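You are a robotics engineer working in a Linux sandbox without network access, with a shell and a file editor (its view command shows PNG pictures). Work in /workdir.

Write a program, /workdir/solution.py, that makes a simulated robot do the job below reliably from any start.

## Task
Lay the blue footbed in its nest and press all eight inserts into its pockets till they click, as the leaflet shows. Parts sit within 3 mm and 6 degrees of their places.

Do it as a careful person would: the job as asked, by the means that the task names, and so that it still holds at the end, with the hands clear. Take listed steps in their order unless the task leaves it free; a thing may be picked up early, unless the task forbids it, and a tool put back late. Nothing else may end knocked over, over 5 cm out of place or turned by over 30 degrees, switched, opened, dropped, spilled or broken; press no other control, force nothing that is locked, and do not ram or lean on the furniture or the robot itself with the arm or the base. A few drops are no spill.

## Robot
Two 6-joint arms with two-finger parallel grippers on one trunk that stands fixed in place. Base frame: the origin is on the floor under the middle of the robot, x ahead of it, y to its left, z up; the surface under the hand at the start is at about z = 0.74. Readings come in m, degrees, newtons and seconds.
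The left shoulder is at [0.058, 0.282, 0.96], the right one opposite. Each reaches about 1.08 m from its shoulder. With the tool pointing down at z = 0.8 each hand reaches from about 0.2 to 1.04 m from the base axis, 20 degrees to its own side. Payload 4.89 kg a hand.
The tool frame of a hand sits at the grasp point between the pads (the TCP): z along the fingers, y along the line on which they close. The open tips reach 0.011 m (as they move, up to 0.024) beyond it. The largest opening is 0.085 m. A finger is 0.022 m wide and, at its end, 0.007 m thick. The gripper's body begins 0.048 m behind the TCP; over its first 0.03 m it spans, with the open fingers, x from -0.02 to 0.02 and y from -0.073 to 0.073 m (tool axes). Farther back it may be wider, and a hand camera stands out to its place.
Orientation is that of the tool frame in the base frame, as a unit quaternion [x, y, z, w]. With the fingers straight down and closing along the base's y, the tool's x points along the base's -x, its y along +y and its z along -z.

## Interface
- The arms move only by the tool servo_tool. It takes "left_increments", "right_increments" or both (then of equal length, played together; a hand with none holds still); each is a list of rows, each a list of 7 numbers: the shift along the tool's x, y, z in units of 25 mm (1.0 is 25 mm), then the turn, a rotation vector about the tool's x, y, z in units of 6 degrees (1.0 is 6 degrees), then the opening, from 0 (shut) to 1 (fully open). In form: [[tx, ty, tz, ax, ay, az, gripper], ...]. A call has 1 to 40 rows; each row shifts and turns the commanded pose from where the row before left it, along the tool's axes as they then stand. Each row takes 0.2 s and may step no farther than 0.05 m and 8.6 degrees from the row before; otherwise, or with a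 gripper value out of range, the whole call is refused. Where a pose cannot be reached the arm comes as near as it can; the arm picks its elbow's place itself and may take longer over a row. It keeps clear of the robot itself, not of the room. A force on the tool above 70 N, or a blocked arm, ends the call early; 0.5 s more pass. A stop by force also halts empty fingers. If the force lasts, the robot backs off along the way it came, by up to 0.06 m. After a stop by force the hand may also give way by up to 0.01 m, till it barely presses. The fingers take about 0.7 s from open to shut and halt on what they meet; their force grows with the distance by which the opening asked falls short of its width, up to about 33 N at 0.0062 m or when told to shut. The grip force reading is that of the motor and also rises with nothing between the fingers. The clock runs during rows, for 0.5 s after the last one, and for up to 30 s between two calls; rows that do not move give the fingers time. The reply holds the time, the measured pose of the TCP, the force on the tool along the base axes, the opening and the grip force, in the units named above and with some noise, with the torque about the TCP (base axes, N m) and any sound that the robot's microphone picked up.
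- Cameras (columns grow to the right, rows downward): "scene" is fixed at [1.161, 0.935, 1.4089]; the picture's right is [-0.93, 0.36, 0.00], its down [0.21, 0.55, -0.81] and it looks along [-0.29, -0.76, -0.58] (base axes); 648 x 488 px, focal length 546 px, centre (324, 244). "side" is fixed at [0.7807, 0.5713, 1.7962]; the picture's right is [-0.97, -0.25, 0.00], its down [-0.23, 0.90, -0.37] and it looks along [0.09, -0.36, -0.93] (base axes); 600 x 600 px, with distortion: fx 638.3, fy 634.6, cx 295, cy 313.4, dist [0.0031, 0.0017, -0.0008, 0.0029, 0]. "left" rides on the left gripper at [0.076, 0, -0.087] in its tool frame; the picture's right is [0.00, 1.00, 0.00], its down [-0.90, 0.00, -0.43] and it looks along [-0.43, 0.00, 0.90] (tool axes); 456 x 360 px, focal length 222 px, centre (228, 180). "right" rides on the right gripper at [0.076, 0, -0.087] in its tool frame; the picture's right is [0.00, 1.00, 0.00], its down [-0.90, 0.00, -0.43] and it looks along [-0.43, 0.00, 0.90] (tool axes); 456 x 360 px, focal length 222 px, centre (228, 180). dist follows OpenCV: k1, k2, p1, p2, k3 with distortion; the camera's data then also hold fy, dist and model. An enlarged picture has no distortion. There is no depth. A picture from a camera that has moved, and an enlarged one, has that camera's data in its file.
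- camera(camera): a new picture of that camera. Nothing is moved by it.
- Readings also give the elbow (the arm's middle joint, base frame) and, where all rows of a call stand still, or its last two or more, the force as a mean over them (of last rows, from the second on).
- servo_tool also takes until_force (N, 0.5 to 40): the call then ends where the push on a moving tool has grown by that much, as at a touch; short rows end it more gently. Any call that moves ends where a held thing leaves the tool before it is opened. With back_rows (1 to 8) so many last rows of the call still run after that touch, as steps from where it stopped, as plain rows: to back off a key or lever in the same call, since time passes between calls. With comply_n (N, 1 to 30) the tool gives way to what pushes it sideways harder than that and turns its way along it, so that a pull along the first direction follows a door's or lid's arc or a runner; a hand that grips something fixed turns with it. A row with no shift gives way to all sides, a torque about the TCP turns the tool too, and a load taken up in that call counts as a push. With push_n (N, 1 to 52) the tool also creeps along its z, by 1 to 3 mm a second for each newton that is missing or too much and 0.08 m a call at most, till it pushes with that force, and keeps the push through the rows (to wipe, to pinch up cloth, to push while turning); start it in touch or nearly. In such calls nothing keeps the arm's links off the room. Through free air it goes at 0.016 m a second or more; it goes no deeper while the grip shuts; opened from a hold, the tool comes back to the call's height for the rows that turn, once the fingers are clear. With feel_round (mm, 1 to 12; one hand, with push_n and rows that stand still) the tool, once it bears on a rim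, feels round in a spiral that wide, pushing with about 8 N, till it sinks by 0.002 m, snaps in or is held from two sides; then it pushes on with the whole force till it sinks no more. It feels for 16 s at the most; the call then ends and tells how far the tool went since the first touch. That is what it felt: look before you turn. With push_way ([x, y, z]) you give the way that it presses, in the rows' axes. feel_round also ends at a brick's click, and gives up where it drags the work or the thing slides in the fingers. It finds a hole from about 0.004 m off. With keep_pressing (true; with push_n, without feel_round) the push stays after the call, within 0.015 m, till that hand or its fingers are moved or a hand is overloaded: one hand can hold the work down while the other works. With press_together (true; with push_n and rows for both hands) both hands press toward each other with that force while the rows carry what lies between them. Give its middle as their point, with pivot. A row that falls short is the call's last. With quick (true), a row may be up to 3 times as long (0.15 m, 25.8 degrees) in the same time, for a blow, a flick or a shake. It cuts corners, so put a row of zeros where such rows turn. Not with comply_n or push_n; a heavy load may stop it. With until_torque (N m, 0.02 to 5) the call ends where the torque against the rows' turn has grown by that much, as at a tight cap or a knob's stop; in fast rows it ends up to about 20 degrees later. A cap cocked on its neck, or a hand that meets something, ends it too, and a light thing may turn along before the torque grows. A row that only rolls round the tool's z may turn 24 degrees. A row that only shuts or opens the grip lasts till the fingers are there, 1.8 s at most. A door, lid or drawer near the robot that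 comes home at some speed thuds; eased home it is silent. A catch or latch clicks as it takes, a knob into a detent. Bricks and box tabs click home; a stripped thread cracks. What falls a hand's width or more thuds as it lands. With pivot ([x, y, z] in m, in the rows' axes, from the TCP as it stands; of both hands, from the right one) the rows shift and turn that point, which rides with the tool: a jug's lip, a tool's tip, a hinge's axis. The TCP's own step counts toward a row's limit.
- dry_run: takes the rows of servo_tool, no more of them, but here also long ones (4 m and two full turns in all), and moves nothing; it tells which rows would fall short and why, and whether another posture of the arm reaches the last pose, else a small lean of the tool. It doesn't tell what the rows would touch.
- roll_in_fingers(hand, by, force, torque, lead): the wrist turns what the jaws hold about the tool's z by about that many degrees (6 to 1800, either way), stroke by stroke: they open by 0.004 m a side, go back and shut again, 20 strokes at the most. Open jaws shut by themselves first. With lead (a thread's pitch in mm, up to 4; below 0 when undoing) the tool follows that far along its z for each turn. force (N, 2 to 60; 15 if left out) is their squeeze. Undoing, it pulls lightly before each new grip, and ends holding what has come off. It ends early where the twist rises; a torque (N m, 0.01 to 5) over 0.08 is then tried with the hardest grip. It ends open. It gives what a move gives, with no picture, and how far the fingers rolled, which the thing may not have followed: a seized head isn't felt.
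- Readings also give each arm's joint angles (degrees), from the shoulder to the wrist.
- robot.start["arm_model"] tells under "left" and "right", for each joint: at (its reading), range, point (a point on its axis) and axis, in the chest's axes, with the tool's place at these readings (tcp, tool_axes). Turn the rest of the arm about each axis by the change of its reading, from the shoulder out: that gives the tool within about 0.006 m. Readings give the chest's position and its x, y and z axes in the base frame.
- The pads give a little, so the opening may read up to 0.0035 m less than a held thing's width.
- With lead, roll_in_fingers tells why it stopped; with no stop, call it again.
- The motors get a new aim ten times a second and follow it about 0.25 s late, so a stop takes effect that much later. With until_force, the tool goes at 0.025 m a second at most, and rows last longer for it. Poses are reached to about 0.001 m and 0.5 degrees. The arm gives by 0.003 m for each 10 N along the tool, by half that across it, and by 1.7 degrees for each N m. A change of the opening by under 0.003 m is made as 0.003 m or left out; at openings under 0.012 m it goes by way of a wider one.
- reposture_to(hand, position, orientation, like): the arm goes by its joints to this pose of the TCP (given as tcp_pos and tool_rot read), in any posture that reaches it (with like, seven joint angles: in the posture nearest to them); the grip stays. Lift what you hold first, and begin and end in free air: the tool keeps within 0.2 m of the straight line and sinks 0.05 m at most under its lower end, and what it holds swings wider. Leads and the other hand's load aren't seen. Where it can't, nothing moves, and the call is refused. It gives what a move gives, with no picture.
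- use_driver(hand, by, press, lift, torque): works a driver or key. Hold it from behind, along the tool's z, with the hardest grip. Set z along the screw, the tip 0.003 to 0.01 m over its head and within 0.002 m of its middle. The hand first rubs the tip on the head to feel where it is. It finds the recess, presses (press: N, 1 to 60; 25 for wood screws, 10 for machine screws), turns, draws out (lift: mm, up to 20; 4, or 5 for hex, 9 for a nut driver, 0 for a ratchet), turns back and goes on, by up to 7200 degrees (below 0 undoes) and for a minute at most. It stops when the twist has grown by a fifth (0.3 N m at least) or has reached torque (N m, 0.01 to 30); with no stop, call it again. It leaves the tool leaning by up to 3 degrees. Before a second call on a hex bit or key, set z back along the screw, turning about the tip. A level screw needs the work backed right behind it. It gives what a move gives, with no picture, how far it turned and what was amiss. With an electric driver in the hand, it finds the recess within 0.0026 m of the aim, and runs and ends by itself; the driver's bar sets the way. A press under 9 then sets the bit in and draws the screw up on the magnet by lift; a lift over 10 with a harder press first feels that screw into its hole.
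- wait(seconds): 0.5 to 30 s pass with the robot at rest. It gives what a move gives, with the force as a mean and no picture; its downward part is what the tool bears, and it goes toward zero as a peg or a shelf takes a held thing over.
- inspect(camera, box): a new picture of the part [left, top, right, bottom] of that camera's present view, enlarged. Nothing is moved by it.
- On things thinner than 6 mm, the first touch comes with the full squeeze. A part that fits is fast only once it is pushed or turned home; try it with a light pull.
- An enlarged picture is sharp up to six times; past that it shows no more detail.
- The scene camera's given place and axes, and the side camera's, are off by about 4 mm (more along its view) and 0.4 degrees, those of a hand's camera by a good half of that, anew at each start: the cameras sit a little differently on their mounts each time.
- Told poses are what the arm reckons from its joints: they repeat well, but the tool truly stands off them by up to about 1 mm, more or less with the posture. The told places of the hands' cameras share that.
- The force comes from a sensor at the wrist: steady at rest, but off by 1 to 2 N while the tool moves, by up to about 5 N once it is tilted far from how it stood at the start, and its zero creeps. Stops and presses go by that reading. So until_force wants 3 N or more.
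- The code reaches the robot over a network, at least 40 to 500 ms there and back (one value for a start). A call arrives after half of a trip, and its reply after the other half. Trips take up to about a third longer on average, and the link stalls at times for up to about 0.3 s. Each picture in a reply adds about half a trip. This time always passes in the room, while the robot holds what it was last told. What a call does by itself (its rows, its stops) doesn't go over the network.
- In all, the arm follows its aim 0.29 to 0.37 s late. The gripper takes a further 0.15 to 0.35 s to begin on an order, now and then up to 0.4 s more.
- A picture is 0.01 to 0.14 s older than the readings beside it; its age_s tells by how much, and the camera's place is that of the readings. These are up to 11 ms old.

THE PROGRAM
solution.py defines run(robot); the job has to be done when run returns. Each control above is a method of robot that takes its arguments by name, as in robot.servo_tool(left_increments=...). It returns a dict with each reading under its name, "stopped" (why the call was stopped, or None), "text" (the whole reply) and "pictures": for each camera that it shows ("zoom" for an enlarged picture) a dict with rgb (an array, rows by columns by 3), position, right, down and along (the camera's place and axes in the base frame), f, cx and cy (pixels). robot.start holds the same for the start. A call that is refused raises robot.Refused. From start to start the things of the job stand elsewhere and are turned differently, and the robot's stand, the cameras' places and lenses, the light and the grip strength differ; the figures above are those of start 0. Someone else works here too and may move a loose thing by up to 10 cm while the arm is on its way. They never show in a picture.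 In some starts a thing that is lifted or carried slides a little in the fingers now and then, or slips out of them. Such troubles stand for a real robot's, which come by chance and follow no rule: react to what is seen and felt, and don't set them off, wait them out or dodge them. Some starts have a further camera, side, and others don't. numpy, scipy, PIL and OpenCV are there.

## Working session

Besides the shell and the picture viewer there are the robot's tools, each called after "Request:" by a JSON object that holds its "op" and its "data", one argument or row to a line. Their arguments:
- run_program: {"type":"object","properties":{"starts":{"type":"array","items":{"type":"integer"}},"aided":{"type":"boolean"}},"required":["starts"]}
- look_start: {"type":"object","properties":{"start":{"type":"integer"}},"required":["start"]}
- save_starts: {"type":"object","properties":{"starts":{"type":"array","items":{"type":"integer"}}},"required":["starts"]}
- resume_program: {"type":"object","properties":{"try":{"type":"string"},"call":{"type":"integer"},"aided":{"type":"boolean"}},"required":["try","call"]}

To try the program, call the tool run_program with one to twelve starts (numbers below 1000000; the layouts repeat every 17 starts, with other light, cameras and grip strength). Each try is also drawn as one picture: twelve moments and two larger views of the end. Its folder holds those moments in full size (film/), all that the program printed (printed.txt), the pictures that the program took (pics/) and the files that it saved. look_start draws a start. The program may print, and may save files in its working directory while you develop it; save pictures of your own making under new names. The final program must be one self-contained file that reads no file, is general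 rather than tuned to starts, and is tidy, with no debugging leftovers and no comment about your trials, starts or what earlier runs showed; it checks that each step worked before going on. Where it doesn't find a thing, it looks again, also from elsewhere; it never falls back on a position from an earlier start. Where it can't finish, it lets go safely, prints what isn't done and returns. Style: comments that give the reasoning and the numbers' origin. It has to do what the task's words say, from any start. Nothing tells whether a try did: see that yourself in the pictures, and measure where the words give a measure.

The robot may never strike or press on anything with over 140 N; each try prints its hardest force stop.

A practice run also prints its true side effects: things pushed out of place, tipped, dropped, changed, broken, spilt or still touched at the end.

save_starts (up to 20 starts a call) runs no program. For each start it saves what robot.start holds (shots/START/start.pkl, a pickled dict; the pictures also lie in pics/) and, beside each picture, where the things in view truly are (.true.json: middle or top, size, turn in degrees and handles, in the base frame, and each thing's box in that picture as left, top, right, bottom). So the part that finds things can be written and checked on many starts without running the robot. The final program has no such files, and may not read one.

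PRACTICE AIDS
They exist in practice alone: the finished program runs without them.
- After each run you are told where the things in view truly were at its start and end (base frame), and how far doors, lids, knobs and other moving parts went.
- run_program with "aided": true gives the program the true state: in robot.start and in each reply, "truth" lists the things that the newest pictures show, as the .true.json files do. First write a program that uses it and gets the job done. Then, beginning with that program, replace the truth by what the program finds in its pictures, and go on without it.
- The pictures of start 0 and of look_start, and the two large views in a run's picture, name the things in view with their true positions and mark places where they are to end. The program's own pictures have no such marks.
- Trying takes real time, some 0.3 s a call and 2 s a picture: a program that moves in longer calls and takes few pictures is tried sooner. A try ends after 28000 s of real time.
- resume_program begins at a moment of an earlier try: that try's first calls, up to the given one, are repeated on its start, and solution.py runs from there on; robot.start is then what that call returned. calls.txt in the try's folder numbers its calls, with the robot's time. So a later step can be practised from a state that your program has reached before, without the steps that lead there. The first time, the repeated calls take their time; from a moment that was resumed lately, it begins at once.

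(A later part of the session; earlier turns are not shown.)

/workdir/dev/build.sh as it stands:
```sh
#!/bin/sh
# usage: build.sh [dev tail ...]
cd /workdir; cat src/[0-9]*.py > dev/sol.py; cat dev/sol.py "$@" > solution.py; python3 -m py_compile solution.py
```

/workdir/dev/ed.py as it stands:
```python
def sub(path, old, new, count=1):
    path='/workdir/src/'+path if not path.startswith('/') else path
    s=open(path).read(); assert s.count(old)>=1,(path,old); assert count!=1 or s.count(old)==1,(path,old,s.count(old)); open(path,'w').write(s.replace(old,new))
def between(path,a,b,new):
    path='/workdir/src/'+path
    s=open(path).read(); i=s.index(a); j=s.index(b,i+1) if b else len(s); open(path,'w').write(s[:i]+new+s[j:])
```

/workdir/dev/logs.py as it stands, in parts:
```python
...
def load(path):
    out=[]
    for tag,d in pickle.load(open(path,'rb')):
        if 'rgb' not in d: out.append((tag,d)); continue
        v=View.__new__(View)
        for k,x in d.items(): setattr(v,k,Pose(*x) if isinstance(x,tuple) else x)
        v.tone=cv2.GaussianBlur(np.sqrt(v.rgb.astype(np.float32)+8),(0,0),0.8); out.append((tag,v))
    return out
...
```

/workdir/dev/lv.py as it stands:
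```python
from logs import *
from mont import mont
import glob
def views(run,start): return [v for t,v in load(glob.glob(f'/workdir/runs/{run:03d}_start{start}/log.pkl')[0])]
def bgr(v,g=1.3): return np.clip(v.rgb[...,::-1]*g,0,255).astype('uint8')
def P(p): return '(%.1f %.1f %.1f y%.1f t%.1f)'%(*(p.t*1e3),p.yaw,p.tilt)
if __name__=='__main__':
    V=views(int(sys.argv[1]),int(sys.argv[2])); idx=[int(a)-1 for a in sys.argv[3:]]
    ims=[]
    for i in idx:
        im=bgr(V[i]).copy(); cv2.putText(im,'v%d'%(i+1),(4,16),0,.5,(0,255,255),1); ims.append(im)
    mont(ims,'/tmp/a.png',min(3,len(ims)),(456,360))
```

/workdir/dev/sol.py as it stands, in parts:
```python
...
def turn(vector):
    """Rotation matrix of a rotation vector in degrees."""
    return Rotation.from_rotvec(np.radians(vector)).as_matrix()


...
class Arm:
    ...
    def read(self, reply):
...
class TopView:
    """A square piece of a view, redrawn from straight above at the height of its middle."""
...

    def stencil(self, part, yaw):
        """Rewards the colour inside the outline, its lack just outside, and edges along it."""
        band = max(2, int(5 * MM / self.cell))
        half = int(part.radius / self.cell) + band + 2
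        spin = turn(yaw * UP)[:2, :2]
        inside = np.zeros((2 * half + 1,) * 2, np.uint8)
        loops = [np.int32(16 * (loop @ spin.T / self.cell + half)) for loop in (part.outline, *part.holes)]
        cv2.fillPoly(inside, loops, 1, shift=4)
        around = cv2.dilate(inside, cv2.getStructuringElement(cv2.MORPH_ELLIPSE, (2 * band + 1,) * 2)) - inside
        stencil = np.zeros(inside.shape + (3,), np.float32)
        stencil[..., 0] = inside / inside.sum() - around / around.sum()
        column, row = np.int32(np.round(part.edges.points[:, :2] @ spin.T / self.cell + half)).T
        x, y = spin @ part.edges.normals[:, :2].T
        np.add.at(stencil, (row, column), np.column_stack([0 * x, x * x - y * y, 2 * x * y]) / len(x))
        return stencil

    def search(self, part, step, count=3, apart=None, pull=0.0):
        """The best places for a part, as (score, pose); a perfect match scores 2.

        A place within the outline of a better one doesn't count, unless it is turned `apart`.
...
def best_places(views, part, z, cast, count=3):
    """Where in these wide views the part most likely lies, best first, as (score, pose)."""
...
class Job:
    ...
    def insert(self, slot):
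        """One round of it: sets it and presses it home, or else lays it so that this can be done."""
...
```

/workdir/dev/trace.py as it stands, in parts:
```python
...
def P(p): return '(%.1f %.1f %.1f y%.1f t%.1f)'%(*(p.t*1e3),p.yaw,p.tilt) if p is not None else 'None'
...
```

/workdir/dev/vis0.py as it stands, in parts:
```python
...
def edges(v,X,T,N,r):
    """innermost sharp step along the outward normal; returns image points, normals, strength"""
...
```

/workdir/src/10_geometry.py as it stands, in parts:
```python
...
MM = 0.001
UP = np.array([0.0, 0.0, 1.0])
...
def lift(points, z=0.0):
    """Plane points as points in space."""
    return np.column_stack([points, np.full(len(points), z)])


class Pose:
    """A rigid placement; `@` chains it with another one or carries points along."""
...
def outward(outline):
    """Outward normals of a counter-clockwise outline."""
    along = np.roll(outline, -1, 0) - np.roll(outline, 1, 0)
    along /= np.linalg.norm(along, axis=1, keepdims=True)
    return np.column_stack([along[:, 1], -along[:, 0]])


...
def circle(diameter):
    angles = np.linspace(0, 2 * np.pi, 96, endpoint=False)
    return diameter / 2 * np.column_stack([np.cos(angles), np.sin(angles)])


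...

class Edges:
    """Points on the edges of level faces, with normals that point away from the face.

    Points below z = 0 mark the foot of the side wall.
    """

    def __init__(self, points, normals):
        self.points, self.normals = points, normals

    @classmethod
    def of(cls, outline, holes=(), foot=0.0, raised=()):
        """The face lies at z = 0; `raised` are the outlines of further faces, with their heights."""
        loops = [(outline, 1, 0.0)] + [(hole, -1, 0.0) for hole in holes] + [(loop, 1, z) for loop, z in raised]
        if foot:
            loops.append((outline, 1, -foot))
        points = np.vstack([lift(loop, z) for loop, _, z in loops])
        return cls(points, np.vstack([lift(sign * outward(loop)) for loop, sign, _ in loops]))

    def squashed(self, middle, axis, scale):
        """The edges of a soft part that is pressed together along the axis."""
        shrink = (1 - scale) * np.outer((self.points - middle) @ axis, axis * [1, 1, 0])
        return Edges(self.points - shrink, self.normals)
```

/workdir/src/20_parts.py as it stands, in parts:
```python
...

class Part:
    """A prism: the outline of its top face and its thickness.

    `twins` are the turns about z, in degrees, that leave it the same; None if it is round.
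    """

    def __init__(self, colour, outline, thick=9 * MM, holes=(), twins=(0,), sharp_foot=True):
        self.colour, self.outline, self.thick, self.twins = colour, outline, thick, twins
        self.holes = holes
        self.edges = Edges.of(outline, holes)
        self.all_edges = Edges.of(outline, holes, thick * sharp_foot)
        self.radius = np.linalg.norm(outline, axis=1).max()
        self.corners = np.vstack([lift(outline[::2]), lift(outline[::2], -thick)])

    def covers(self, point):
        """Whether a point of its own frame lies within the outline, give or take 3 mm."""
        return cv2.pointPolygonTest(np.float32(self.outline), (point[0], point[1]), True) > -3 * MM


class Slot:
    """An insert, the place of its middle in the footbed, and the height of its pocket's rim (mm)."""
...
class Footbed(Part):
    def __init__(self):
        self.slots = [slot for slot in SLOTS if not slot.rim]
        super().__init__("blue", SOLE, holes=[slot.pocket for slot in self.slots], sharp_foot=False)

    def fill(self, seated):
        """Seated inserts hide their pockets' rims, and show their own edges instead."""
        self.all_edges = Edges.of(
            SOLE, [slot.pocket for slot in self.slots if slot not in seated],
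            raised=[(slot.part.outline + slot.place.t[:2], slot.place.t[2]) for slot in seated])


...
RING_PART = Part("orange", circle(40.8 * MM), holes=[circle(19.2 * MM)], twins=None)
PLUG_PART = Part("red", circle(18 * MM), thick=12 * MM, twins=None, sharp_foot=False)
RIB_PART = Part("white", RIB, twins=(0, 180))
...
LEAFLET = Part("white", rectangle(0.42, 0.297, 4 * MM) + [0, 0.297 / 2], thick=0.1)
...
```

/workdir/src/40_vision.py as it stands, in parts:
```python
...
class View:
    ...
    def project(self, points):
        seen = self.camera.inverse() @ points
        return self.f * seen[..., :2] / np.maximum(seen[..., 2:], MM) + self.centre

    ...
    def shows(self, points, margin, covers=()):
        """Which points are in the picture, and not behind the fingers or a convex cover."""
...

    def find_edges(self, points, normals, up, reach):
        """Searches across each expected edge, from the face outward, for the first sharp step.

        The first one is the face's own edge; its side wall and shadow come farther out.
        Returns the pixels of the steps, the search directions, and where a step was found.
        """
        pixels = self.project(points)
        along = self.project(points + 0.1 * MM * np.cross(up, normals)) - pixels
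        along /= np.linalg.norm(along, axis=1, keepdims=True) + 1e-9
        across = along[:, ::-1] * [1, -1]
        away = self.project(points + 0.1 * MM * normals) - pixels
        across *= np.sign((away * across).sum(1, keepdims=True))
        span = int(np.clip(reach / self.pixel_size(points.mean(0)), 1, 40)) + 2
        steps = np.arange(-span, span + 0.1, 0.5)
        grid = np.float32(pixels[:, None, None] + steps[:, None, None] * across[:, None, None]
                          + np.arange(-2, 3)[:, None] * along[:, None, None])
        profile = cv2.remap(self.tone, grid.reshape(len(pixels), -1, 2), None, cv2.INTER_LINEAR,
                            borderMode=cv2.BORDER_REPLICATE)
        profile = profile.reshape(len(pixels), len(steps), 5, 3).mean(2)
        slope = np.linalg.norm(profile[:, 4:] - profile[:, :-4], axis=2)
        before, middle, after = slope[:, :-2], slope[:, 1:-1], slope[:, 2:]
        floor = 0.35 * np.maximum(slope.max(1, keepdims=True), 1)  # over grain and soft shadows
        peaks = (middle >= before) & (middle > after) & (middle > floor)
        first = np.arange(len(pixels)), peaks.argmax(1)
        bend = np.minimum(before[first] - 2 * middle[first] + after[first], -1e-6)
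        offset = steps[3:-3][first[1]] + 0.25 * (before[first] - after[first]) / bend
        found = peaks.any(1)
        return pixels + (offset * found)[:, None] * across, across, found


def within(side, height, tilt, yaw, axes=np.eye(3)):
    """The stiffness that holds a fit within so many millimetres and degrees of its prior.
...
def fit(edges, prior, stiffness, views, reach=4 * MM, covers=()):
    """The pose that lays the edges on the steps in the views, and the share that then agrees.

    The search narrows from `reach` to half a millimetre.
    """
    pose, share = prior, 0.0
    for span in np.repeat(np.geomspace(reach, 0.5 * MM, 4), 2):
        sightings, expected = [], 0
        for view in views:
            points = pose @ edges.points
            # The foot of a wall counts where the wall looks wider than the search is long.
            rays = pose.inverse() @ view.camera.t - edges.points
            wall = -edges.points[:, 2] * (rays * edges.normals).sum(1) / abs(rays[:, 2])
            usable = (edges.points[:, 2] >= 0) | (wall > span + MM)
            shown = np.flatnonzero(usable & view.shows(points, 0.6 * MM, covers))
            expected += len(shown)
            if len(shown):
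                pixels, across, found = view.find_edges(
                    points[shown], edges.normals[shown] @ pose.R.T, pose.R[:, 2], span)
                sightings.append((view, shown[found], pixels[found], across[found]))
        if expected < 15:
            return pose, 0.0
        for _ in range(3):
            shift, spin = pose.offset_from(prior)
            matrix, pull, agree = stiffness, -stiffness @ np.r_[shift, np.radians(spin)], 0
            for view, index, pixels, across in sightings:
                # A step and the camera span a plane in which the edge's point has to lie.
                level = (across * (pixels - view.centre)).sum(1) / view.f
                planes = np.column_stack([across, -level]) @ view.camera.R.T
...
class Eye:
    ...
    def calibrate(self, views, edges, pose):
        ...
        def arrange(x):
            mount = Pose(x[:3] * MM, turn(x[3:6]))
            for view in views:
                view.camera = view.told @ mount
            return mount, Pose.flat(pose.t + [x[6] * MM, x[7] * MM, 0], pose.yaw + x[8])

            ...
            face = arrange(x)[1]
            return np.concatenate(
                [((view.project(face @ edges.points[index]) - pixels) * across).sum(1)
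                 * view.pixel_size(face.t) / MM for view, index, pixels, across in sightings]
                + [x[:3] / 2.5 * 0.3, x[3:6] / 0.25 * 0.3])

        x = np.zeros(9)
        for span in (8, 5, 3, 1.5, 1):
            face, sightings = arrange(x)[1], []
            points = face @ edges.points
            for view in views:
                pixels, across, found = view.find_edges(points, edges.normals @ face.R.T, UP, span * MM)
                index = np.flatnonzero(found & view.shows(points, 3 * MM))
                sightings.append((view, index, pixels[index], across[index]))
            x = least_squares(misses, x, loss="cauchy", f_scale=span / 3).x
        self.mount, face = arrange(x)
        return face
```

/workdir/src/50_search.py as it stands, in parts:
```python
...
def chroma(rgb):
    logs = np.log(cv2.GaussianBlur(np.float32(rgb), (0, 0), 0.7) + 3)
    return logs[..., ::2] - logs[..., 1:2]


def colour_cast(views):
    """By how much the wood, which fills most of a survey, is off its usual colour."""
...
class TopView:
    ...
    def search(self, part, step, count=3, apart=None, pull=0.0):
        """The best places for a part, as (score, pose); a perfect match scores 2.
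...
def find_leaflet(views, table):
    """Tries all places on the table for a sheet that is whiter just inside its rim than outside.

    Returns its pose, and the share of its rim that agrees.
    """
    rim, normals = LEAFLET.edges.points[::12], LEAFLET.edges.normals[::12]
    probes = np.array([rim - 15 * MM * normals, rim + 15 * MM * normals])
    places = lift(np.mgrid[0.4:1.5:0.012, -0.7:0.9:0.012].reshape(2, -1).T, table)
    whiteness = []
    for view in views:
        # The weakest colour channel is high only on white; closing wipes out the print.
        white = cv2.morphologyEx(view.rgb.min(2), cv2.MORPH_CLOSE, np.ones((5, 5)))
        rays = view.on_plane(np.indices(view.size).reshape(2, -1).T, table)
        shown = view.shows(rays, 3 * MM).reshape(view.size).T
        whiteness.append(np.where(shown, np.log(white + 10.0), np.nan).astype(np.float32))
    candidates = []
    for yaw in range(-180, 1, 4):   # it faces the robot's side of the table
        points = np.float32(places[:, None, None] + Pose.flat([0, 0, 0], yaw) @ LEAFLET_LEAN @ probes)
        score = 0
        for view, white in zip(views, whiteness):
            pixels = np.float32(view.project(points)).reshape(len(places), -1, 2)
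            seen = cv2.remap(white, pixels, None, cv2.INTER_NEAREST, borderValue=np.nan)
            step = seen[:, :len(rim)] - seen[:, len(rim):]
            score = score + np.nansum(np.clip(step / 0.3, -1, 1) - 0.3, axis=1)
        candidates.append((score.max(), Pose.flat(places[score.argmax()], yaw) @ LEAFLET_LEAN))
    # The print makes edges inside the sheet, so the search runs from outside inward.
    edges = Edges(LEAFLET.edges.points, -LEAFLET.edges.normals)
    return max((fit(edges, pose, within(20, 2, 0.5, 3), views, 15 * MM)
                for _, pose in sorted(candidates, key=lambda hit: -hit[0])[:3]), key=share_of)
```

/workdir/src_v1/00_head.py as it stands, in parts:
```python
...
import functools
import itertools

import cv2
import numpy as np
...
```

```bash
cd /workdir; python3 - <<'E'
import sys; sys.path.insert(0,'dev')
from ed import sub, between
sub('00_head.py','import itertools\n','import itertools\nimport typing\n')
between('10_geometry.py','class Edges:',None,'''class Edges(typing.NamedTuple):
    """Points on the edges of flat faces, with the outward normals of their walls and their faces."""
    points: np.ndarray
    normals: np.ndarray
    faces: np.ndarray
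    wall: float     # its height, or 0 if there are only faces that look up

    @classmethod
    def of(cls, outline, holes=(), foot=None, wall=0.0, raised=()):
        """The top face lies at z = 0; `raised` are the outlines of further faces, with their heights."""
        loops = [(outline, 0.0, 1, 1)] + [(hole, 0.0, -1, 1) for hole in holes]
        loops += [(loop, z, 1, 1) for loop, z in raised] + ([(foot, -wall, 1, -1)] if wall else [])
        columns = zip(*[(lift(loop, z), lift(out * outward(loop)), lift(0 * loop, up))
                        for loop, z, out, up in loops])
        return cls(*map(np.vstack, columns), wall)

    def moved(self, pose):
        return Edges(pose @ self.points, self.normals @ pose.R.T, self.faces @ pose.R.T, self.wall)

    def squashed(self, middle, axis, scale):
        """The edges of a soft part that is pressed together along the axis."""
        shrink = (1 - scale) * np.outer((self.points - middle) @ axis, axis * [1, 1, 0])
        return self._replace(points=self.points - shrink)

    def clear_from(self, eye, width):
        """Which points lie on a face that shows, or else on a wall that looks wider than `width`."""
        rays = eye - self.points
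        face, wall = (rays * self.faces).sum(1), (rays * self.normals).sum(1)
        return (face > 0) | (self.wall * wall > -width * face) | (self.wall == 0)
''')
between('40_vision.py','''    def find_edges(self''','''        along /= np''','''    def find_edges(self, edges, index, reach):
        """Searches across these points of the edges, from the face outward, for the first sharp step.

        The first one is the face's own edge; its side wall and shadow come farther out.
        Returns the indices at which a step was found, its pixels, and the search directions.
        """
        points, normals = edges.points[index], edges.normals[index]
        pixels = self.project(points)
        along = self.project(points + 0.1 * MM * np.cross(edges.faces[index], normals)) - pixels
''')
sub('40_vision.py','''        return pixels + (offset * found)[:, None] * across, across, found''','''        return index[found], (pixels + offset[:, None] * across)[found], across[found]''')
between('40_vision.py','''        sightings, expected = [], 0''','''        if expected < 15''','''        placed, sightings, expected = edges.moved(pose), [], 0
        for view in views:
            clear = placed.clear_from(view.camera.t, span + MM)
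            shown = np.flatnonzero(clear & view.shows(placed.points, 0.6 * MM, covers))
            expected += len(shown)
            if len(shown):
                sightings.append((view, *view.find_edges(placed, shown, span)))
''')
between('40_vision.py','''            face, sightings = arrange(x)[1], []''','''            x = least_squares''','''            placed = edges.moved(arrange(x)[1])
            sightings = [(view, *view.find_edges(placed, np.flatnonzero(view.shows(placed.points, 3 * MM)), span * MM))
                         for view in views]
''')
sub('50_search.py','Edges(LEAFLET.edges.points, -LEAFLET.edges.normals)','LEAFLET.edges._replace(normals=-LEAFLET.edges.normals)')
between('20_parts.py','class Part:','    def covers','''class Part:
    """A prism as it lies: the outline of its upper face, its thickness, and how far its foot is drawn in.

    `twins` are the turns about z, in degrees, that leave it the same; None if it is round.
    """

    def __init__(self, colour, outline, thick=9 * MM, holes=(), twins=(0,), taper=0.0):
        self.colour, self.outline, self.thick, self.holes, self.twins = colour, outline, thick, holes, twins
        foot = outline - taper * outward(outline)
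        self.edges, self.all_edges = Edges.of(outline, holes), Edges.of(outline, holes, foot, thick)
        self.radius = np.linalg.norm(outline, axis=1).max()
        self.corners = np.vstack([lift(outline[::2]), lift(foot[::2], -thick)])
        self.kind, self.top = self, UP

    def shape_of(self, kind, top):
        """Declares this to be another part, lying with that one's top face toward `top`."""
        self.kind, self.top = kind, np.array(top, float)
        return self

''')
sub('20_parts.py','''holes=[slot.pocket for slot in self.slots], sharp_foot=False)''','''holes=[slot.pocket for slot in self.slots])
        self.fill([])''')
sub('20_parts.py','twins=None, sharp_foot=False)','twins=None, taper=1.2 * MM)')
E
dev/build.sh dev/trace.py; cd dev; cat > t4.py <<'E'
from lv import *
V=views(21,121)[43:45]
for top in (15,15.6,16.2,16.8):
  o=[]
  for foot in (17.4,18,18.6):
    p=Part('red',circle(top*MM),12*MM,twins=None,taper=(top-foot)/2*MM)
    r=fit(p.all_edges,Pose([.9105,-.060,.752]),within(10,5,3,.1),V,3.5*MM); o.append('%s %.2f'%(P(r[0]),r[1]))
  print(top,o)
for s in (104,105,109,111):
  T=open(f'/workdir/runs/020_start{s}/trace.txt').read().split('\n'); l=[l for l in T if 'exact red' in l][0]; import re
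  vi=int(re.search(r'v(\d+)',l).group(1)); x=np.array(re.search(r'\((.*?) y',l).group(1).split(),float)*MM; V=views(20,s)[vi-2:vi]
  print(s,l[-12:],[ '%.2f'%fit(Part('red',circle(18*MM),12*MM,twins=None,taper=t*MM).all_edges,Pose(x),within(10,5,3,.1),V,2*MM)[1] for t in (0,.4,.8,1,1.2,1.5)])
V=views(21,124)
for vi,pts in ((26,[(160,150),(180,168),(185,150),(230,200),(380,200),(180,110)]),(171,[(195,125),(203,105),(190,160),(215,90),(240,40),(250,165),(232,155)]),(172,[(265,125),(225,135),(330,120),(255,185)])):
    v=V[vi-1]; c=chroma(v.rgb); print(vi,[(v.rgb[y,x].tolist(),c[y,x].round(2).tolist()) for x,y in pts].__repr__().replace('0000','')[:0],[v.rgb[y,x].tolist() for x,y in pts],colour_cast([v]))
E
python3 t4.py
```

```text
15 ['(910.2 -59.6 752.5 y0.0 t0.6) 0.68', '(910.2 -59.7 752.5 y0.0 t1.9) 0.78', '(910.3 -59.8 752.5 y0.0 t3.1) 0.81']
15.6 ['(910.5 -60.0 752.0 y0.0 t1.0) 0.89', '(910.5 -60.1 752.0 y0.0 t0.2) 0.93', '(910.6 -60.1 752.0 y0.0 t1.3) 0.85']
16.2 ['(910.7 -60.3 751.6 y0.0 t2.8) 0.82', '(910.8 -60.3 751.7 y0.0 t1.8) 0.76', '(911.0 -60.4 751.6 y-0.0 t0.9) 0.66']
16.8 ['(911.0 -60.7 751.0 y0.1 t4.2) 0.71', '(911.3 -60.7 750.8 y0.0 t3.2) 0.65', '(911.5 -60.8 750.7 y0.0 t2.0) 0.57']
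104 0 t0.3) 0.96 ['0.84', '0.77', '0.89', '0.92', '0.87', '0.79']
105 0 t1.3) 0.92 ['0.72', '0.81', '0.84', '0.85', '0.84', '0.79']
109 0 t0.6) 0.98 ['0.78', '0.84', '0.85', '0.88', '0.88', '0.84']
111 0 t1.0) 0.97 ['0.72', '0.83', '0.88', '0.87', '0.85', '0.83']
26  [[254, 195, 131], [253, 191, 128], [177, 108, 57], [125, 156, 208], [146, 107, 71], [225, 215, 205]] [ 0.03 -0.06]
171  [[252, 246, 237], [247, 244, 226], [194, 186, 175], [194, 184, 174], [158, 148, 142], [249, 240, 223], [176, 149, 111]] [ 0.02 -0.05]
172  [[249, 248, 235], [163, 155, 146], [115, 109, 106], [254, 244, 223]] [ 0.01 -0.02]
```

```bash
cd /workdir; sed -i 's/taper=1.2 \* MM/taper=1.1 * MM/' src/20_parts.py; dev/build.sh dev/trace.py; cd dev; ls ../shots/0/pics | head; cat > t5.py <<'E'
from lv import *
import json,sol
_init=TopView.__init__; MODE=[0]
def init(s,*a):
    _init(s,*a)
    if MODE[0]:
        light=s.rgb.min(2)*(s.colour['white']>.5); k=int(.03/s.cell)*2+1
        top=cv2.dilate(cv2.blur(light,(2,2)),np.ones((k,k)))
        s.colour['white']=s.colour['white']*np.minimum(s.rgb.min(2)/(top+1),1)**MODE[0]
TopView.__init__=init
def truth(s):
    out=[]
    for f in glob.glob(f'/workdir/shots/{s%17}/pics/*.true.json'):
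        t=json.load(open(f)); t=t['things'] if isinstance(t,dict) else t
        out+=[tuple(x['centre']) for x in t if x['name']=='arch rib']
    return np.array(list(set(out)))
cases=[(s,views(20,s)[2:5],truth(s)) for s in (102,103,104,105,106,107,108,109,110,111,112,118)]
V=views(21,124); cases+=[('124',[V[i]],np.array([[.784,.174,0]])) for i in (170,171,172)]
V=views(21,125); cases+=[('125',[V[i]],np.array([[.822,.232,0]])) for i in (119,120,121)]
for s,V,T in cases:
    o=[]
    for MODE[0] in (0,2,4):
        H=best_places(V,RIB_PART,.754,colour_cast(V),6)
        d=lambda p,t: np.linalg.norm(p.t[:2]-t[:2])
        tr=[max([sc for sc,p in H if d(p,t)<.022],default=0) for t in T]; fa=max([sc for sc,p in H if min(d(p,t) for t in T)>.035],default=0)
        o.append('true %s false %.2f'%(np.round(tr,2),fa))
    print(s,' | '.join(o))
V=views(21,124)
for i in (23,24,25): print([(round(sc,2),P(p)) for sc,p in best_places([V[i]],RING_PART,.76,colour_cast([V[i]]),3)])
E
python3 t5.py
```

```text
000_left.json
000_left.png
000_left.true.json
000_right.json
000_right.png
000_right.true.json
000_scene.json
000_scene.png
000_scene.true.json
000_side.json
102 true [1.55 1.45] false 1.20 | true [1.48 1.4 ] false 1.26 | true [1.42 1.36] false 1.27
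103 true [1.47 1.46] false 1.37 | true [1.44 1.41] false 1.22 | true [1.37 1.35] false 1.24
104 true [1.49 1.45] false 1.35 | true [1.52 1.45] false 1.24 | true [1.47 1.41] false 1.19
105 true [1.51 1.47] false 1.41 | true [1.46 1.43] false 1.28 | true [1.39 1.39] false 1.23
106 true [1.42 1.24] false 1.29 | true [1.43 1.28] false 1.21 | true [1.38 1.25] false 1.16
107 true [1.35 1.46] false 1.39 | true [1.34 1.43] false 1.28 | true [1.3  1.38] false 1.20
108 true [1.56 1.58] false 1.36 | true [1.5  1.58] false 1.32 | true [1.43 1.52] false 1.26
109 true [1.39 1.46] false 1.46 | true [1.38 1.41] false 1.32 | true [1.34 1.37] false 1.24
110 true [1.42 1.45] false 1.17 | true [1.35 1.35] false 1.20 | true [1.26 1.26] false 1.23
111 true [1.49 1.56] false 1.21 | true [1.46 1.5 ] false 1.26 | true [1.41 1.45] false 1.27
112 true [1.46 1.31] false 1.36 | true [1.54 1.28] false 1.24 | true [1.5  1.23] false 1.16
118 true [1.45 1.23] false 1.10 | true [1.38 1.29] false 1.16 | true [1.3  1.26] false 1.16
124 true [0.99] false 1.56 | true [1.1] false 1.51 | true [1.11] false 1.44
124 true [0] false 1.42 | true [1.12] false 1.43 | true [1.15] false 1.38
124 true [0.85] false 1.33 | true [1.09] false 1.35 | true [1.16] false 1.35
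125 true [0] false 1.34 | true [0] false 1.34 | true [0.91] false 1.29
125 true [1.03] false 1.34 | true [1.12] false 1.32 | true [1.19] false 1.26
125 true [0] false 1.30 | true [0] false 1.30 | true [0] false 1.26
[(0.87, '(766.7 200.8 760.0 y0.0 t0.0)'), (0.67, '(786.3 253.6 760.0 y0.0 t0.0)'), (0.46, '(932.6 126.9 760.0 y0.0 t0.0)')]
[(0.95, '(765.2 203.2 760.0 y0.0 t0.0)'), (0.72, '(789.3 251.5 760.0 y0.0 t0.0)'), (0.49, '(932.9 127.6 760.0 y0.0 t0.0)')]
[(0.79, '(768.6 199.7 760.0 y0.0 t0.0)'), (0.69, '(789.3 254.0 760.0 y0.0 t0.0)'), (0.39, '(715.5 226.8 760.0 y0.0 t0.0)')]
```

```bash
cd /workdir/dev; python3 - <<'E'
s=open('t5.py').read()
s=s.replace("def truth(s)",'''PW=[0]
def stencil(self, part, yaw):
        band = max(2, int(5 * MM / self.cell))
        half = int(part.radius / self.cell) + band + 2
        spin = turn(yaw * UP)[:2, :2]
        inside = np.zeros((2 * half + 1,) * 2, np.uint8)
        loops = [np.int32(16 * (loop @ spin.T / self.cell + half)) for loop in (part.outline, *part.holes)]
        cv2.fillPoly(inside, loops, 1, shift=4)
        around = cv2.dilate(inside, cv2.getStructuringElement(cv2.MORPH_ELLIPSE, (2 * band + 1,) * 2)) - inside
        w=np.hypot(*(np.indices(inside.shape)-half))**PW[0]; around=around*w
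        stencil = np.zeros(inside.shape + (3,), np.float32)
        stencil[..., 0] = inside / inside.sum() - around / around.sum()
        column, row = np.int32(np.round(part.edges.points[:, :2] @ spin.T / self.cell + half)).T
        x, y = spin @ part.edges.normals[:, :2].T
        w=w[row,column]; w/=w.sum()
        np.add.at(stencil, (row, column), np.column_stack([0 * x, x * x - y * y, 2 * x * y]) *w[:,None])
        return stencil
TopView.stencil=stencil
def truth(s)''')
s=s.replace("for MODE[0] in (0,2,4):","for MODE[0],PW[0] in ((2,2),(2,4),(2,8),(0,4)):")
s=s.replace("fa=max([sc for sc,p in H if min(d(p,t) for t in T)>.035]","fa=max([sc for sc,p in H if min(d(p,t) for t in list(T)+[np.array([.842,.222]),np.array([.884,.256])]*(type(s)==str))>.035]").replace("'true %s false %.2f'","'%s %.2f'")
s=s[:s.index("V=views(21,124)\nfor i")]
open('t5.py','w').write(s)
E
python3 t5.py
```

```text
102 [1.45 1.33] 1.02 | [1.43 1.29] 0.97 | [1.42 1.26] 1.03 | [1.52 1.36] 1.17
103 [1.39 1.33] 1.12 | [1.37 1.29] 1.08 | [1.36 1.25] 1.06 | [1.5  1.36] 1.34
104 [1.47 1.4 ] 1.19 | [1.45 1.37] 1.17 | [1.42 1.37] 1.22 | [1.47 1.44] 1.40
105 [1.4  1.36] 1.23 | [1.37 1.32] 1.20 | [1.36 1.28] 1.19 | [1.47 1.38] 1.41
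106 [1.38 1.18] 1.15 | [1.35 1.15] 1.11 | [1.34 1.14] 1.14 | [1.37 1.2 ] 1.31
107 [1.25 1.35] 1.19 | [1.22 1.31] 1.14 | [1.21 1.27] 1.08 | [1.31 1.37] 1.29
108 [1.42 1.55] 1.28 | [1.37 1.53] 1.25 | [1.34 1.51] 1.24 | [1.47 1.59] 1.38
109 [1.3  1.35] 1.28 | [1.26 1.31] 1.26 | [1.25 1.28] 1.24 | [1.36 1.38] 1.41
110 [1.28 1.29] 1.04 | [1.24 1.26] 1.03 | [1.23 1.24] 1.08 | [1.38 1.36] 1.23
111 [1.42 1.45] 1.09 | [1.39 1.42] 1.08 | [1.37 1.4 ] 1.17 | [1.46 1.49] 1.18
112 [1.49 1.18] 1.14 | [1.48 1.13] 1.08 | [1.48 1.1 ] 1.05 | [1.51 1.17] 1.26
118 [1.32 1.19] 1.15 | [1.29 1.13] 1.16 | [1.26 1.09] 1.19 | [1.44 1.12] 1.18
124 [0.92] 0.83 | [0.81] 0.82 | [0] 0.92 | [0] 0.88
124 [0.95] 0.86 | [0.86] 0.71 | [0.83] 0.83 | [0] 0.82
124 [0.95] 0.76 | [0.89] 0.74 | [0.88] 0.87 | [0] 0.85
125 [0] 1.23 | [0] 1.19 | [0] 1.17 | [0] 1.25
125 [1.11] 1.20 | [1.1] 1.16 | [1.09] 1.14 | [0] 1.24
125 [0.72] 1.17 | [0] 1.14 | [0] 1.15 | [0] 1.16
```

```bash
cd /workdir; ls; ls dev src; wc -l src/*.py; cat dev/build.sh; cat src/00_head.py src/10_geometry.py src/20_parts.py
```

```text
__pycache__
dev
lsstarts.py
pics
runs
shots
solution.py
src
src_v1
start0
trace.txt
dev:
base.py
bed0.pkl
bed1.pkl
bedfit.py
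bedfit2.py
build.sh
bundle.py
closeup.py
colstat.py
deep.py
drop.py
e1.py
e2.py
e3.py
e4.py
e5.py
ed.py
flip.py
gen_shapes.py
init_shapes.py
logs.py
lv.py
m1.py
m2.py
maps.py
ml2.py
mont.py
pinch.py
reach.py
shapes0.pkl
show.py
sol.py
sum.py
t1.py
t2.py
t3.py
t4.py
t5.py
t_close.py
t_leaf.py
t_ob.py
t_plan.py
t_pock.py
t_rib.py
t_side.py
t_survey.py
tops.py
trace.py
vis0.py

src:
00_head.py
10_geometry.py
20_parts.py
30_arm.py
40_vision.py
50_search.py
60_plan.py
70_hand.py
80_job.py
   10 src/00_head.py
  138 src/10_geometry.py
  129 src/20_parts.py
  129 src/30_arm.py
  201 src/40_vision.py
  184 src/50_search.py
  196 src/60_plan.py
  173 src/70_hand.py
  503 src/80_job.py
 1663 total
#!/bin/sh
# usage: build.sh [dev tail ...]
cd /workdir; cat src/[0-9]*.py > dev/sol.py; cat dev/sol.py "$@" > solution.py; python3 -m py_compile solution.py
"""Lay the blue footbed in its nest and press the eight inserts into its pockets."""
import collections
import functools
import itertools
import typing

import cv2
import numpy as np
from scipy.optimize import least_squares
from scipy.spatial.transform import Rotation

# ---------------------------------------------------------------------------------- geometry
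MM = 0.001
UP = np.array([0.0, 0.0, 1.0])


def turn(vector):
    """Rotation matrix of a rotation vector in degrees."""
    return Rotation.from_rotvec(np.radians(vector)).as_matrix()


def turn_vector(matrix):
    """Rotation vector, in degrees, of a rotation matrix."""
    return np.degrees(Rotation.from_matrix(matrix).as_rotvec())


def heading(vector):
    return np.degrees(np.arctan2(vector[1], vector[0]))


def direction(degrees):
    return np.array([np.cos(np.radians(degrees)), np.sin(np.radians(degrees)), 0.0])


def wrap(degrees):
    return (degrees + 180) % 360 - 180


def lift(points, z=0.0):
    """Plane points as points in space."""
    return np.column_stack([points, np.full(len(points), z)])


class Pose:
    """A rigid placement; `@` chains it with another one or carries points along."""

    def __init__(self, t=(0, 0, 0), R=np.eye(3)):
        self.t, self.R = np.array(t, float), np.array(R, float)

    @classmethod
    def flat(cls, t, yaw):
        return cls(t, turn(yaw * UP))

    def __matmul__(self, other):
        if isinstance(other, Pose):
            return Pose(self @ other.t, self.R @ other.R)
        return np.asarray(other) @ self.R.T + self.t

    def inverse(self):
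        return Pose(-self.t @ self.R, self.R.T)

    def shifted(self, shift):
        return Pose(self.t + shift, self.R)

    def raised(self, height):
        return self.shifted(height * UP)

    def at_height(self, z):
        return self.raised(z - self.t[2])

    def offset_from(self, other):
        """Shift (m) and turn (degrees), in base axes, that lead from `other` to this pose."""
        return self.t - other.t, turn_vector(self.R @ other.R.T)

    def toward(self, other, share):
        shift, spin = other.offset_from(self)
        return Pose(self.t + share * shift, turn(share * spin) @ self.R)

    @property
    def yaw(self):
        return heading(self.R[:, 0])

    @property
    def tilt(self):
        """Degrees by which the z axis is off the vertical, whether it points up or down."""
        return np.degrees(np.arccos(min(1.0, abs(self.R[2, 2]))))


def resample(polygon, step):
    """Evenly spaced points round a closed polygon, counter-clockwise."""
    if cv2.contourArea(np.float32(polygon), True) < 0:
        polygon = polygon[::-1]
    closed = np.vstack([polygon, polygon[:1]])
    way = np.r_[0, np.cumsum(np.linalg.norm(np.diff(closed, axis=0), axis=1))]
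    at = np.linspace(0, way[-1], int(round(way[-1] / step)), endpoint=False)
    return np.column_stack([np.interp(at, way, closed[:, i]) for i in (0, 1)])


def outward(outline):
    """Outward normals of a counter-clockwise outline."""
    along = np.roll(outline, -1, 0) - np.roll(outline, 1, 0)
    along /= np.linalg.norm(along, axis=1, keepdims=True)
    return np.column_stack([along[:, 1], -along[:, 0]])


def traced(text, step=MM):
    """An outline from corner points written as "x,y x,y ..." in millimetres."""
    return resample(MM * np.array([pair.split(",") for pair in text.split()], float), step)


def circle(diameter):
    angles = np.linspace(0, 2 * np.pi, 96, endpoint=False)
    return diameter / 2 * np.column_stack([np.cos(angles), np.sin(angles)])


def rectangle(length, width, step=MM):
    return resample(np.array([[-1, -1], [1, -1], [1, 1], [-1, 1]]) * [length / 2, width / 2], step)


class Edges(typing.NamedTuple):
    """Points on the edges of flat faces, with the outward normals of their walls and their faces."""
    points: np.ndarray
    normals: np.ndarray
    faces: np.ndarray
    wall: float     # its height, or 0 if there are only faces that look up

    @classmethod
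    def of(cls, outline, holes=(), foot=None, wall=0.0, raised=()):
        """The top face lies at z = 0; `raised` are the outlines of further faces, with their heights."""
        loops = [(outline, 0.0, 1, 1)] + [(hole, 0.0, -1, 1) for hole in holes]
        loops += [(loop, z, 1, 1) for loop, z in raised] + ([(foot, -wall, 1, -1)] if wall else [])
        columns = zip(*[(lift(loop, z), lift(out * outward(loop)), lift(0 * loop, up))
                        for loop, z, out, up in loops])
        return cls(*map(np.vstack, columns), wall)

    def moved(self, pose):
        return Edges(pose @ self.points, self.normals @ pose.R.T, self.faces @ pose.R.T, self.wall)

    def squashed(self, middle, axis, scale):
        """The edges of a soft part that is pressed together along the axis."""
        shrink = (1 - scale) * np.outer((self.points - middle) @ axis, axis * [1, 1, 0])
        return self._replace(points=self.points - shrink)

    def clear_from(self, eye, width):
        """Which points lie on a face that shows, or else on a wall that looks wider than `width`."""
        rays = eye - self.points
        face, wall = (rays * self.faces).sum(1), (rays * self.normals).sum(1)
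        return (face > 0) | (self.wall * wall > -width * face) | (self.wall == 0)


# ------------------------------------------------------------------------------------- parts
# Outlines were traced in enlarged hand-camera pictures. A thing's frame has its origin in the
# middle of its top face, z up and x toward the toe.
SOLE = traced("""
    137.5,1.5 137.2,5.5 136.2,11.5 134.5,17.2 132.8,20.9 130.8,24.3 128.4,27.5 125.7,30.5
    121.0,34.3 116.0,37.6 110.7,40.3 103.3,43.5 97.7,45.5 90.0,47.9 86.1,48.8 76.3,50.6
    72.3,50.9 60.3,50.4 52.3,49.4 44.4,48.0 15.0,41.9 1.2,39.3 -8.8,38.1 -18.8,37.4 -28.8,37.6
    -38.8,38.7 -50.7,40.6 -72.4,44.6 -82.3,46.0 -88.3,46.4 -96.3,46.5 -102.3,45.6 -106.2,44.8
    -110.1,43.7 -115.6,41.3 -119.1,39.3 -122.3,37.0 -126.8,33.0 -130.7,28.4 -132.9,25.0
    -134.8,21.5 -136.8,15.8 -137.1,13.8 -137.5,9.7 -137.4,7.7 -137.0,5.7 -135.3,-0.1 -132.5,-5.4
    -128.9,-10.2 -124.6,-14.4 -119.8,-18.0 -114.5,-20.8 -108.9,-23.0 -101.2,-25.0 -93.3,-26.3
    -65.3,-28.4 -57.3,-29.3 -51.3,-30.2 -33.7,-34.0 3.2,-43.7 18.8,-47.2 26.7,-48.7 34.7,-49.8
    40.6,-50.4 48.6,-50.9 54.6,-50.9 60.6,-50.7 70.6,-49.8 74.6,-49.2 84.3,-46.8 90.0,-45.0
    101.3,-40.8 104.8,-38.9 113.3,-33.5 119.8,-28.7 125.7,-23.4 129.6,-18.8 133.0,-13.8
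    134.8,-10.2 136.7,-4.5 137.1,-2.5""", 2 * MM)
RIB = traced("""
    -27.9,2.4 -27.9,-2.4 -27.6,-3.7 -26.9,-4.9 -25.7,-5.7 -24.4,-5.95 24.4,-5.95 25.7,-5.7
    26.9,-4.9 27.6,-3.7 27.9,-2.4 27.9,2.4 27.6,3.7 26.9,4.9 25.7,5.7 24.4,5.95 -24.4,5.95
    -25.7,5.7 -26.9,4.9 -27.6,3.7""")
GREEN = traced("""
    26.0,18.6 24.9,19.9 24.2,20.3 23.4,20.7 22.6,20.9 21.8,20.9 18.5,20.8 16.1,20.6 5.6,19.2
    1.6,18.5 -21.4,13.1 -23.9,12.6 -24.6,12.4 -25.3,11.9 -25.9,11.4 -26.3,10.7 -26.6,9.9
    -26.8,8.3 -26.9,6.6 -26.9,-14.5 -26.7,-16.2 -26.4,-17.8 -26.1,-18.5 -25.6,-19.2 -25.0,-19.7
    -24.4,-20.2 -23.6,-20.5 -22.9,-20.7 -21.2,-20.9 21.9,-20.9 23.5,-20.5 24.2,-20.2 24.8,-19.7
    25.9,-18.5 26.2,-17.9 26.7,-16.3 26.9,-14.7 26.9,16.3 26.7,17.1""")
YELLOW = traced("""
    -21.5,18.4 -22.0,17.7 -22.4,17.0 -22.6,16.2 -22.9,14.7 -22.9,-11.9 -22.7,-13.5 -22.3,-15.1
    -22.0,-15.9 -21.5,-16.6 -20.9,-17.1 -18.6,-18.1 -17.0,-18.6 -11.4,-19.3 -5.8,-19.7 6.3,-20.1
    18.4,-19.2 20.0,-18.7 20.7,-18.3 21.9,-17.2 22.3,-16.5 22.5,-15.7 22.9,-13.3 22.9,14.1
    22.7,15.7 22.3,17.2 21.9,17.9 20.8,19.0 20.1,19.4 19.4,19.7 17.8,20.0 17.0,20.1 -17.0,20.1
    -18.6,19.9 -19.4,19.8 -20.2,19.4 -20.9,19.0""")
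PURPLE = traced("""
    -21.4,16.6 -21.8,15.9 -22.0,15.1 -22.2,13.5 -22.2,-12.9 -22.0,-14.5 -21.8,-15.3 -21.4,-16.0
    -20.3,-17.2 -19.6,-17.7 -18.8,-18.0 -18.0,-18.2 -16.4,-18.4 16.5,-18.4 18.1,-18.3 19.7,-17.8
    20.4,-17.4 21.4,-16.2 22.0,-14.7 22.3,-13.1 22.3,-3.2 21.9,-1.7 21.3,-0.2 20.9,0.5 20.4,1.1
    14.2,6.6 12.8,7.4 7.0,10.6 -12.2,17.7 -13.8,18.0 -17.9,18.4 -18.7,18.4 -19.5,18.2 -20.2,17.7""")
PINK = traced("""
    -21.7,-16.5 -20.7,-17.8 -20.2,-18.4 -19.6,-18.8 -18.8,-19.1 -18.0,-19.2 -16.4,-19.0
    -14.1,-18.4 -4.2,-14.6 0.9,-12.1 4.3,-10.0 13.7,-3.6 19.1,1.2 20.7,3.0 21.1,3.7 22.2,5.9
    22.4,6.7 22.4,7.5 21.9,14.8 21.6,16.4 21.2,17.1 20.8,17.7 20.1,18.2 19.4,18.6 18.6,18.8
    17.0,19.1 -16.2,19.2 -17.9,19.0 -18.7,18.9 -20.2,18.2 -20.8,17.7 -21.8,16.4 -22.1,15.7
    -22.3,14.9 -22.4,13.3 -22.4,-13.4 -22.2,-15.0""")


class Part:
    """A prism as it lies: the outline of its upper face, its thickness, and how far its foot is drawn in.

    `twins` are the turns about z, in degrees, that leave it the same; None if it is round.
    """

    def __init__(self, colour, outline, thick=9 * MM, holes=(), twins=(0,), taper=0.0):
        self.colour, self.outline, self.thick, self.holes, self.twins = colour, outline, thick, holes, twins
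        foot = outline - taper * outward(outline)
        self.edges, self.all_edges = Edges.of(outline, holes), Edges.of(outline, holes, foot, thick)
        self.radius = np.linalg.norm(outline, axis=1).max()
        self.corners = np.vstack([lift(outline[::2]), lift(foot[::2], -thick)])
        self.kind, self.top = self, UP

    def shape_of(self, kind, top):
        """Declares this to be another part, lying with that one's top face toward `top`."""
        self.kind, self.top = kind, np.array(top, float)
        return self

    def covers(self, point):
        """Whether a point of its own frame lies within the outline, give or take 3 mm."""
        return cv2.pointPolygonTest(np.float32(self.outline), (point[0], point[1]), True) > -3 * MM


class Slot:
    """An insert, the place of its middle in the footbed, and the height of its pocket's rim (mm)."""

    def __init__(self, name, part, x, y, rim=0):
        self.name, self.part, self.rim = name, part, rim * MM
        self.place = Pose([x * MM, y * MM, part.thick - POCKET_DEPTH])
        self.pocket = part.outline + PLAY * outward(part.outline) + self.place.t[:2]


class Footbed(Part):
    def __init__(self):
        self.slots = [slot for slot in SLOTS if not slot.rim]
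        super().__init__("blue", SOLE, holes=[slot.pocket for slot in self.slots])
        self.fill([])

    def fill(self, seated):
        """Seated inserts hide their pockets' rims, and show their own edges instead."""
        self.all_edges = Edges.of(
            SOLE, [slot.pocket for slot in self.slots if slot not in seated],
            raised=[(slot.part.outline + slot.place.t[:2], slot.place.t[2]) for slot in seated])


POCKET_DEPTH = 6 * MM   # the blue layer; it lies on a 3 mm base
SNAP = 1.2 * MM         # an insert that has dropped in stands so proud, until it is pressed
PLAY = 0.6 * MM         # between an insert and its pocket, on each side
RING_PART = Part("orange", circle(40.8 * MM), holes=[circle(19.2 * MM)], twins=None)
PLUG_PART = Part("red", circle(18 * MM), thick=12 * MM, twins=None, taper=1.1 * MM)
RIB_PART = Part("white", RIB, twins=(0, 180))
RIB_ON_SIDE = Part("white", rectangle(55 * MM, 9 * MM), thick=11.9 * MM, twins=(0, 180))
YELLOW_PART, GREEN_PART = Part("yellow", YELLOW), Part("green", GREEN)
PINK_PART, PURPLE_PART = Part("pink", PINK), Part("purple", PURPLE)
SLOTS = [  # in the order of the leaflet
    Slot("heel ring", RING_PART, -98.1, 10.3),
    Slot("heel plug", PLUG_PART, -98.1, 10.3, rim=3),   # its pocket is the hole in the ring
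    Slot("first arch rib", RIB_PART, -36.1, 11.7),
    Slot("second arch rib", RIB_PART, -36.1, -7.4),
    Slot("yellow ball cushion", YELLOW_PART, 49.0, -24.2),
    Slot("green ball cushion", GREEN_PART, 44.9, 23.2),
    Slot("pink toe cushion", PINK_PART, 101.5, -20.5),
    Slot("purple toe cushion", PURPLE_PART, 101.4, 23.4),
]
FOOTBED = Footbed()
BOARD = Part("not blue", rectangle(0.17, 0.25, 4 * MM), thick=8 * MM, twins=(0, 180))
# The board under the footbed lies at a slant to it; this covers it either way.
FOOTBED_BOARD = Part("not blue", rectangle(0.30, 0.20, 4 * MM), thick=16 * MM)

# The nest is a plate with a dark sole printed on it and six pins round that.
NEST_PLATE = Part("not blue", rectangle(0.306, 0.127, 2 * MM), thick=12 * MM)
NEST_MARK = Part("not blue", SOLE - 0.3 * MM * outward(SOLE))
MARK_PLACE = Pose([0, 0, 0.6 * MM])     # the print stands a little over what the fingers feel
BED_PLACE = Pose([0, 0, FOOTBED.thick])
PIN = Part("not blue", circle(8 * MM), thick=11 * MM)
PIN_PLACES = [Pose([x * MM, y * MM, PIN.thick])
              for x, y in ((-142, 9), (142, 2.5), (-95, -31), (-98, 51), (72, -55), (74, 55))]

# The leaflet is an A3 sheet that leans back by 28 degrees, on a stand. Its frame lies in the
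# sheet, in the middle of the lower edge, with y up the sheet.
LEAFLET = Part("white", rectangle(0.42, 0.297, 4 * MM) + [0, 0.297 / 2], thick=0.1)
LEAFLET_LEAN = Pose(R=turn([90 - 28, 0, 0]))
```

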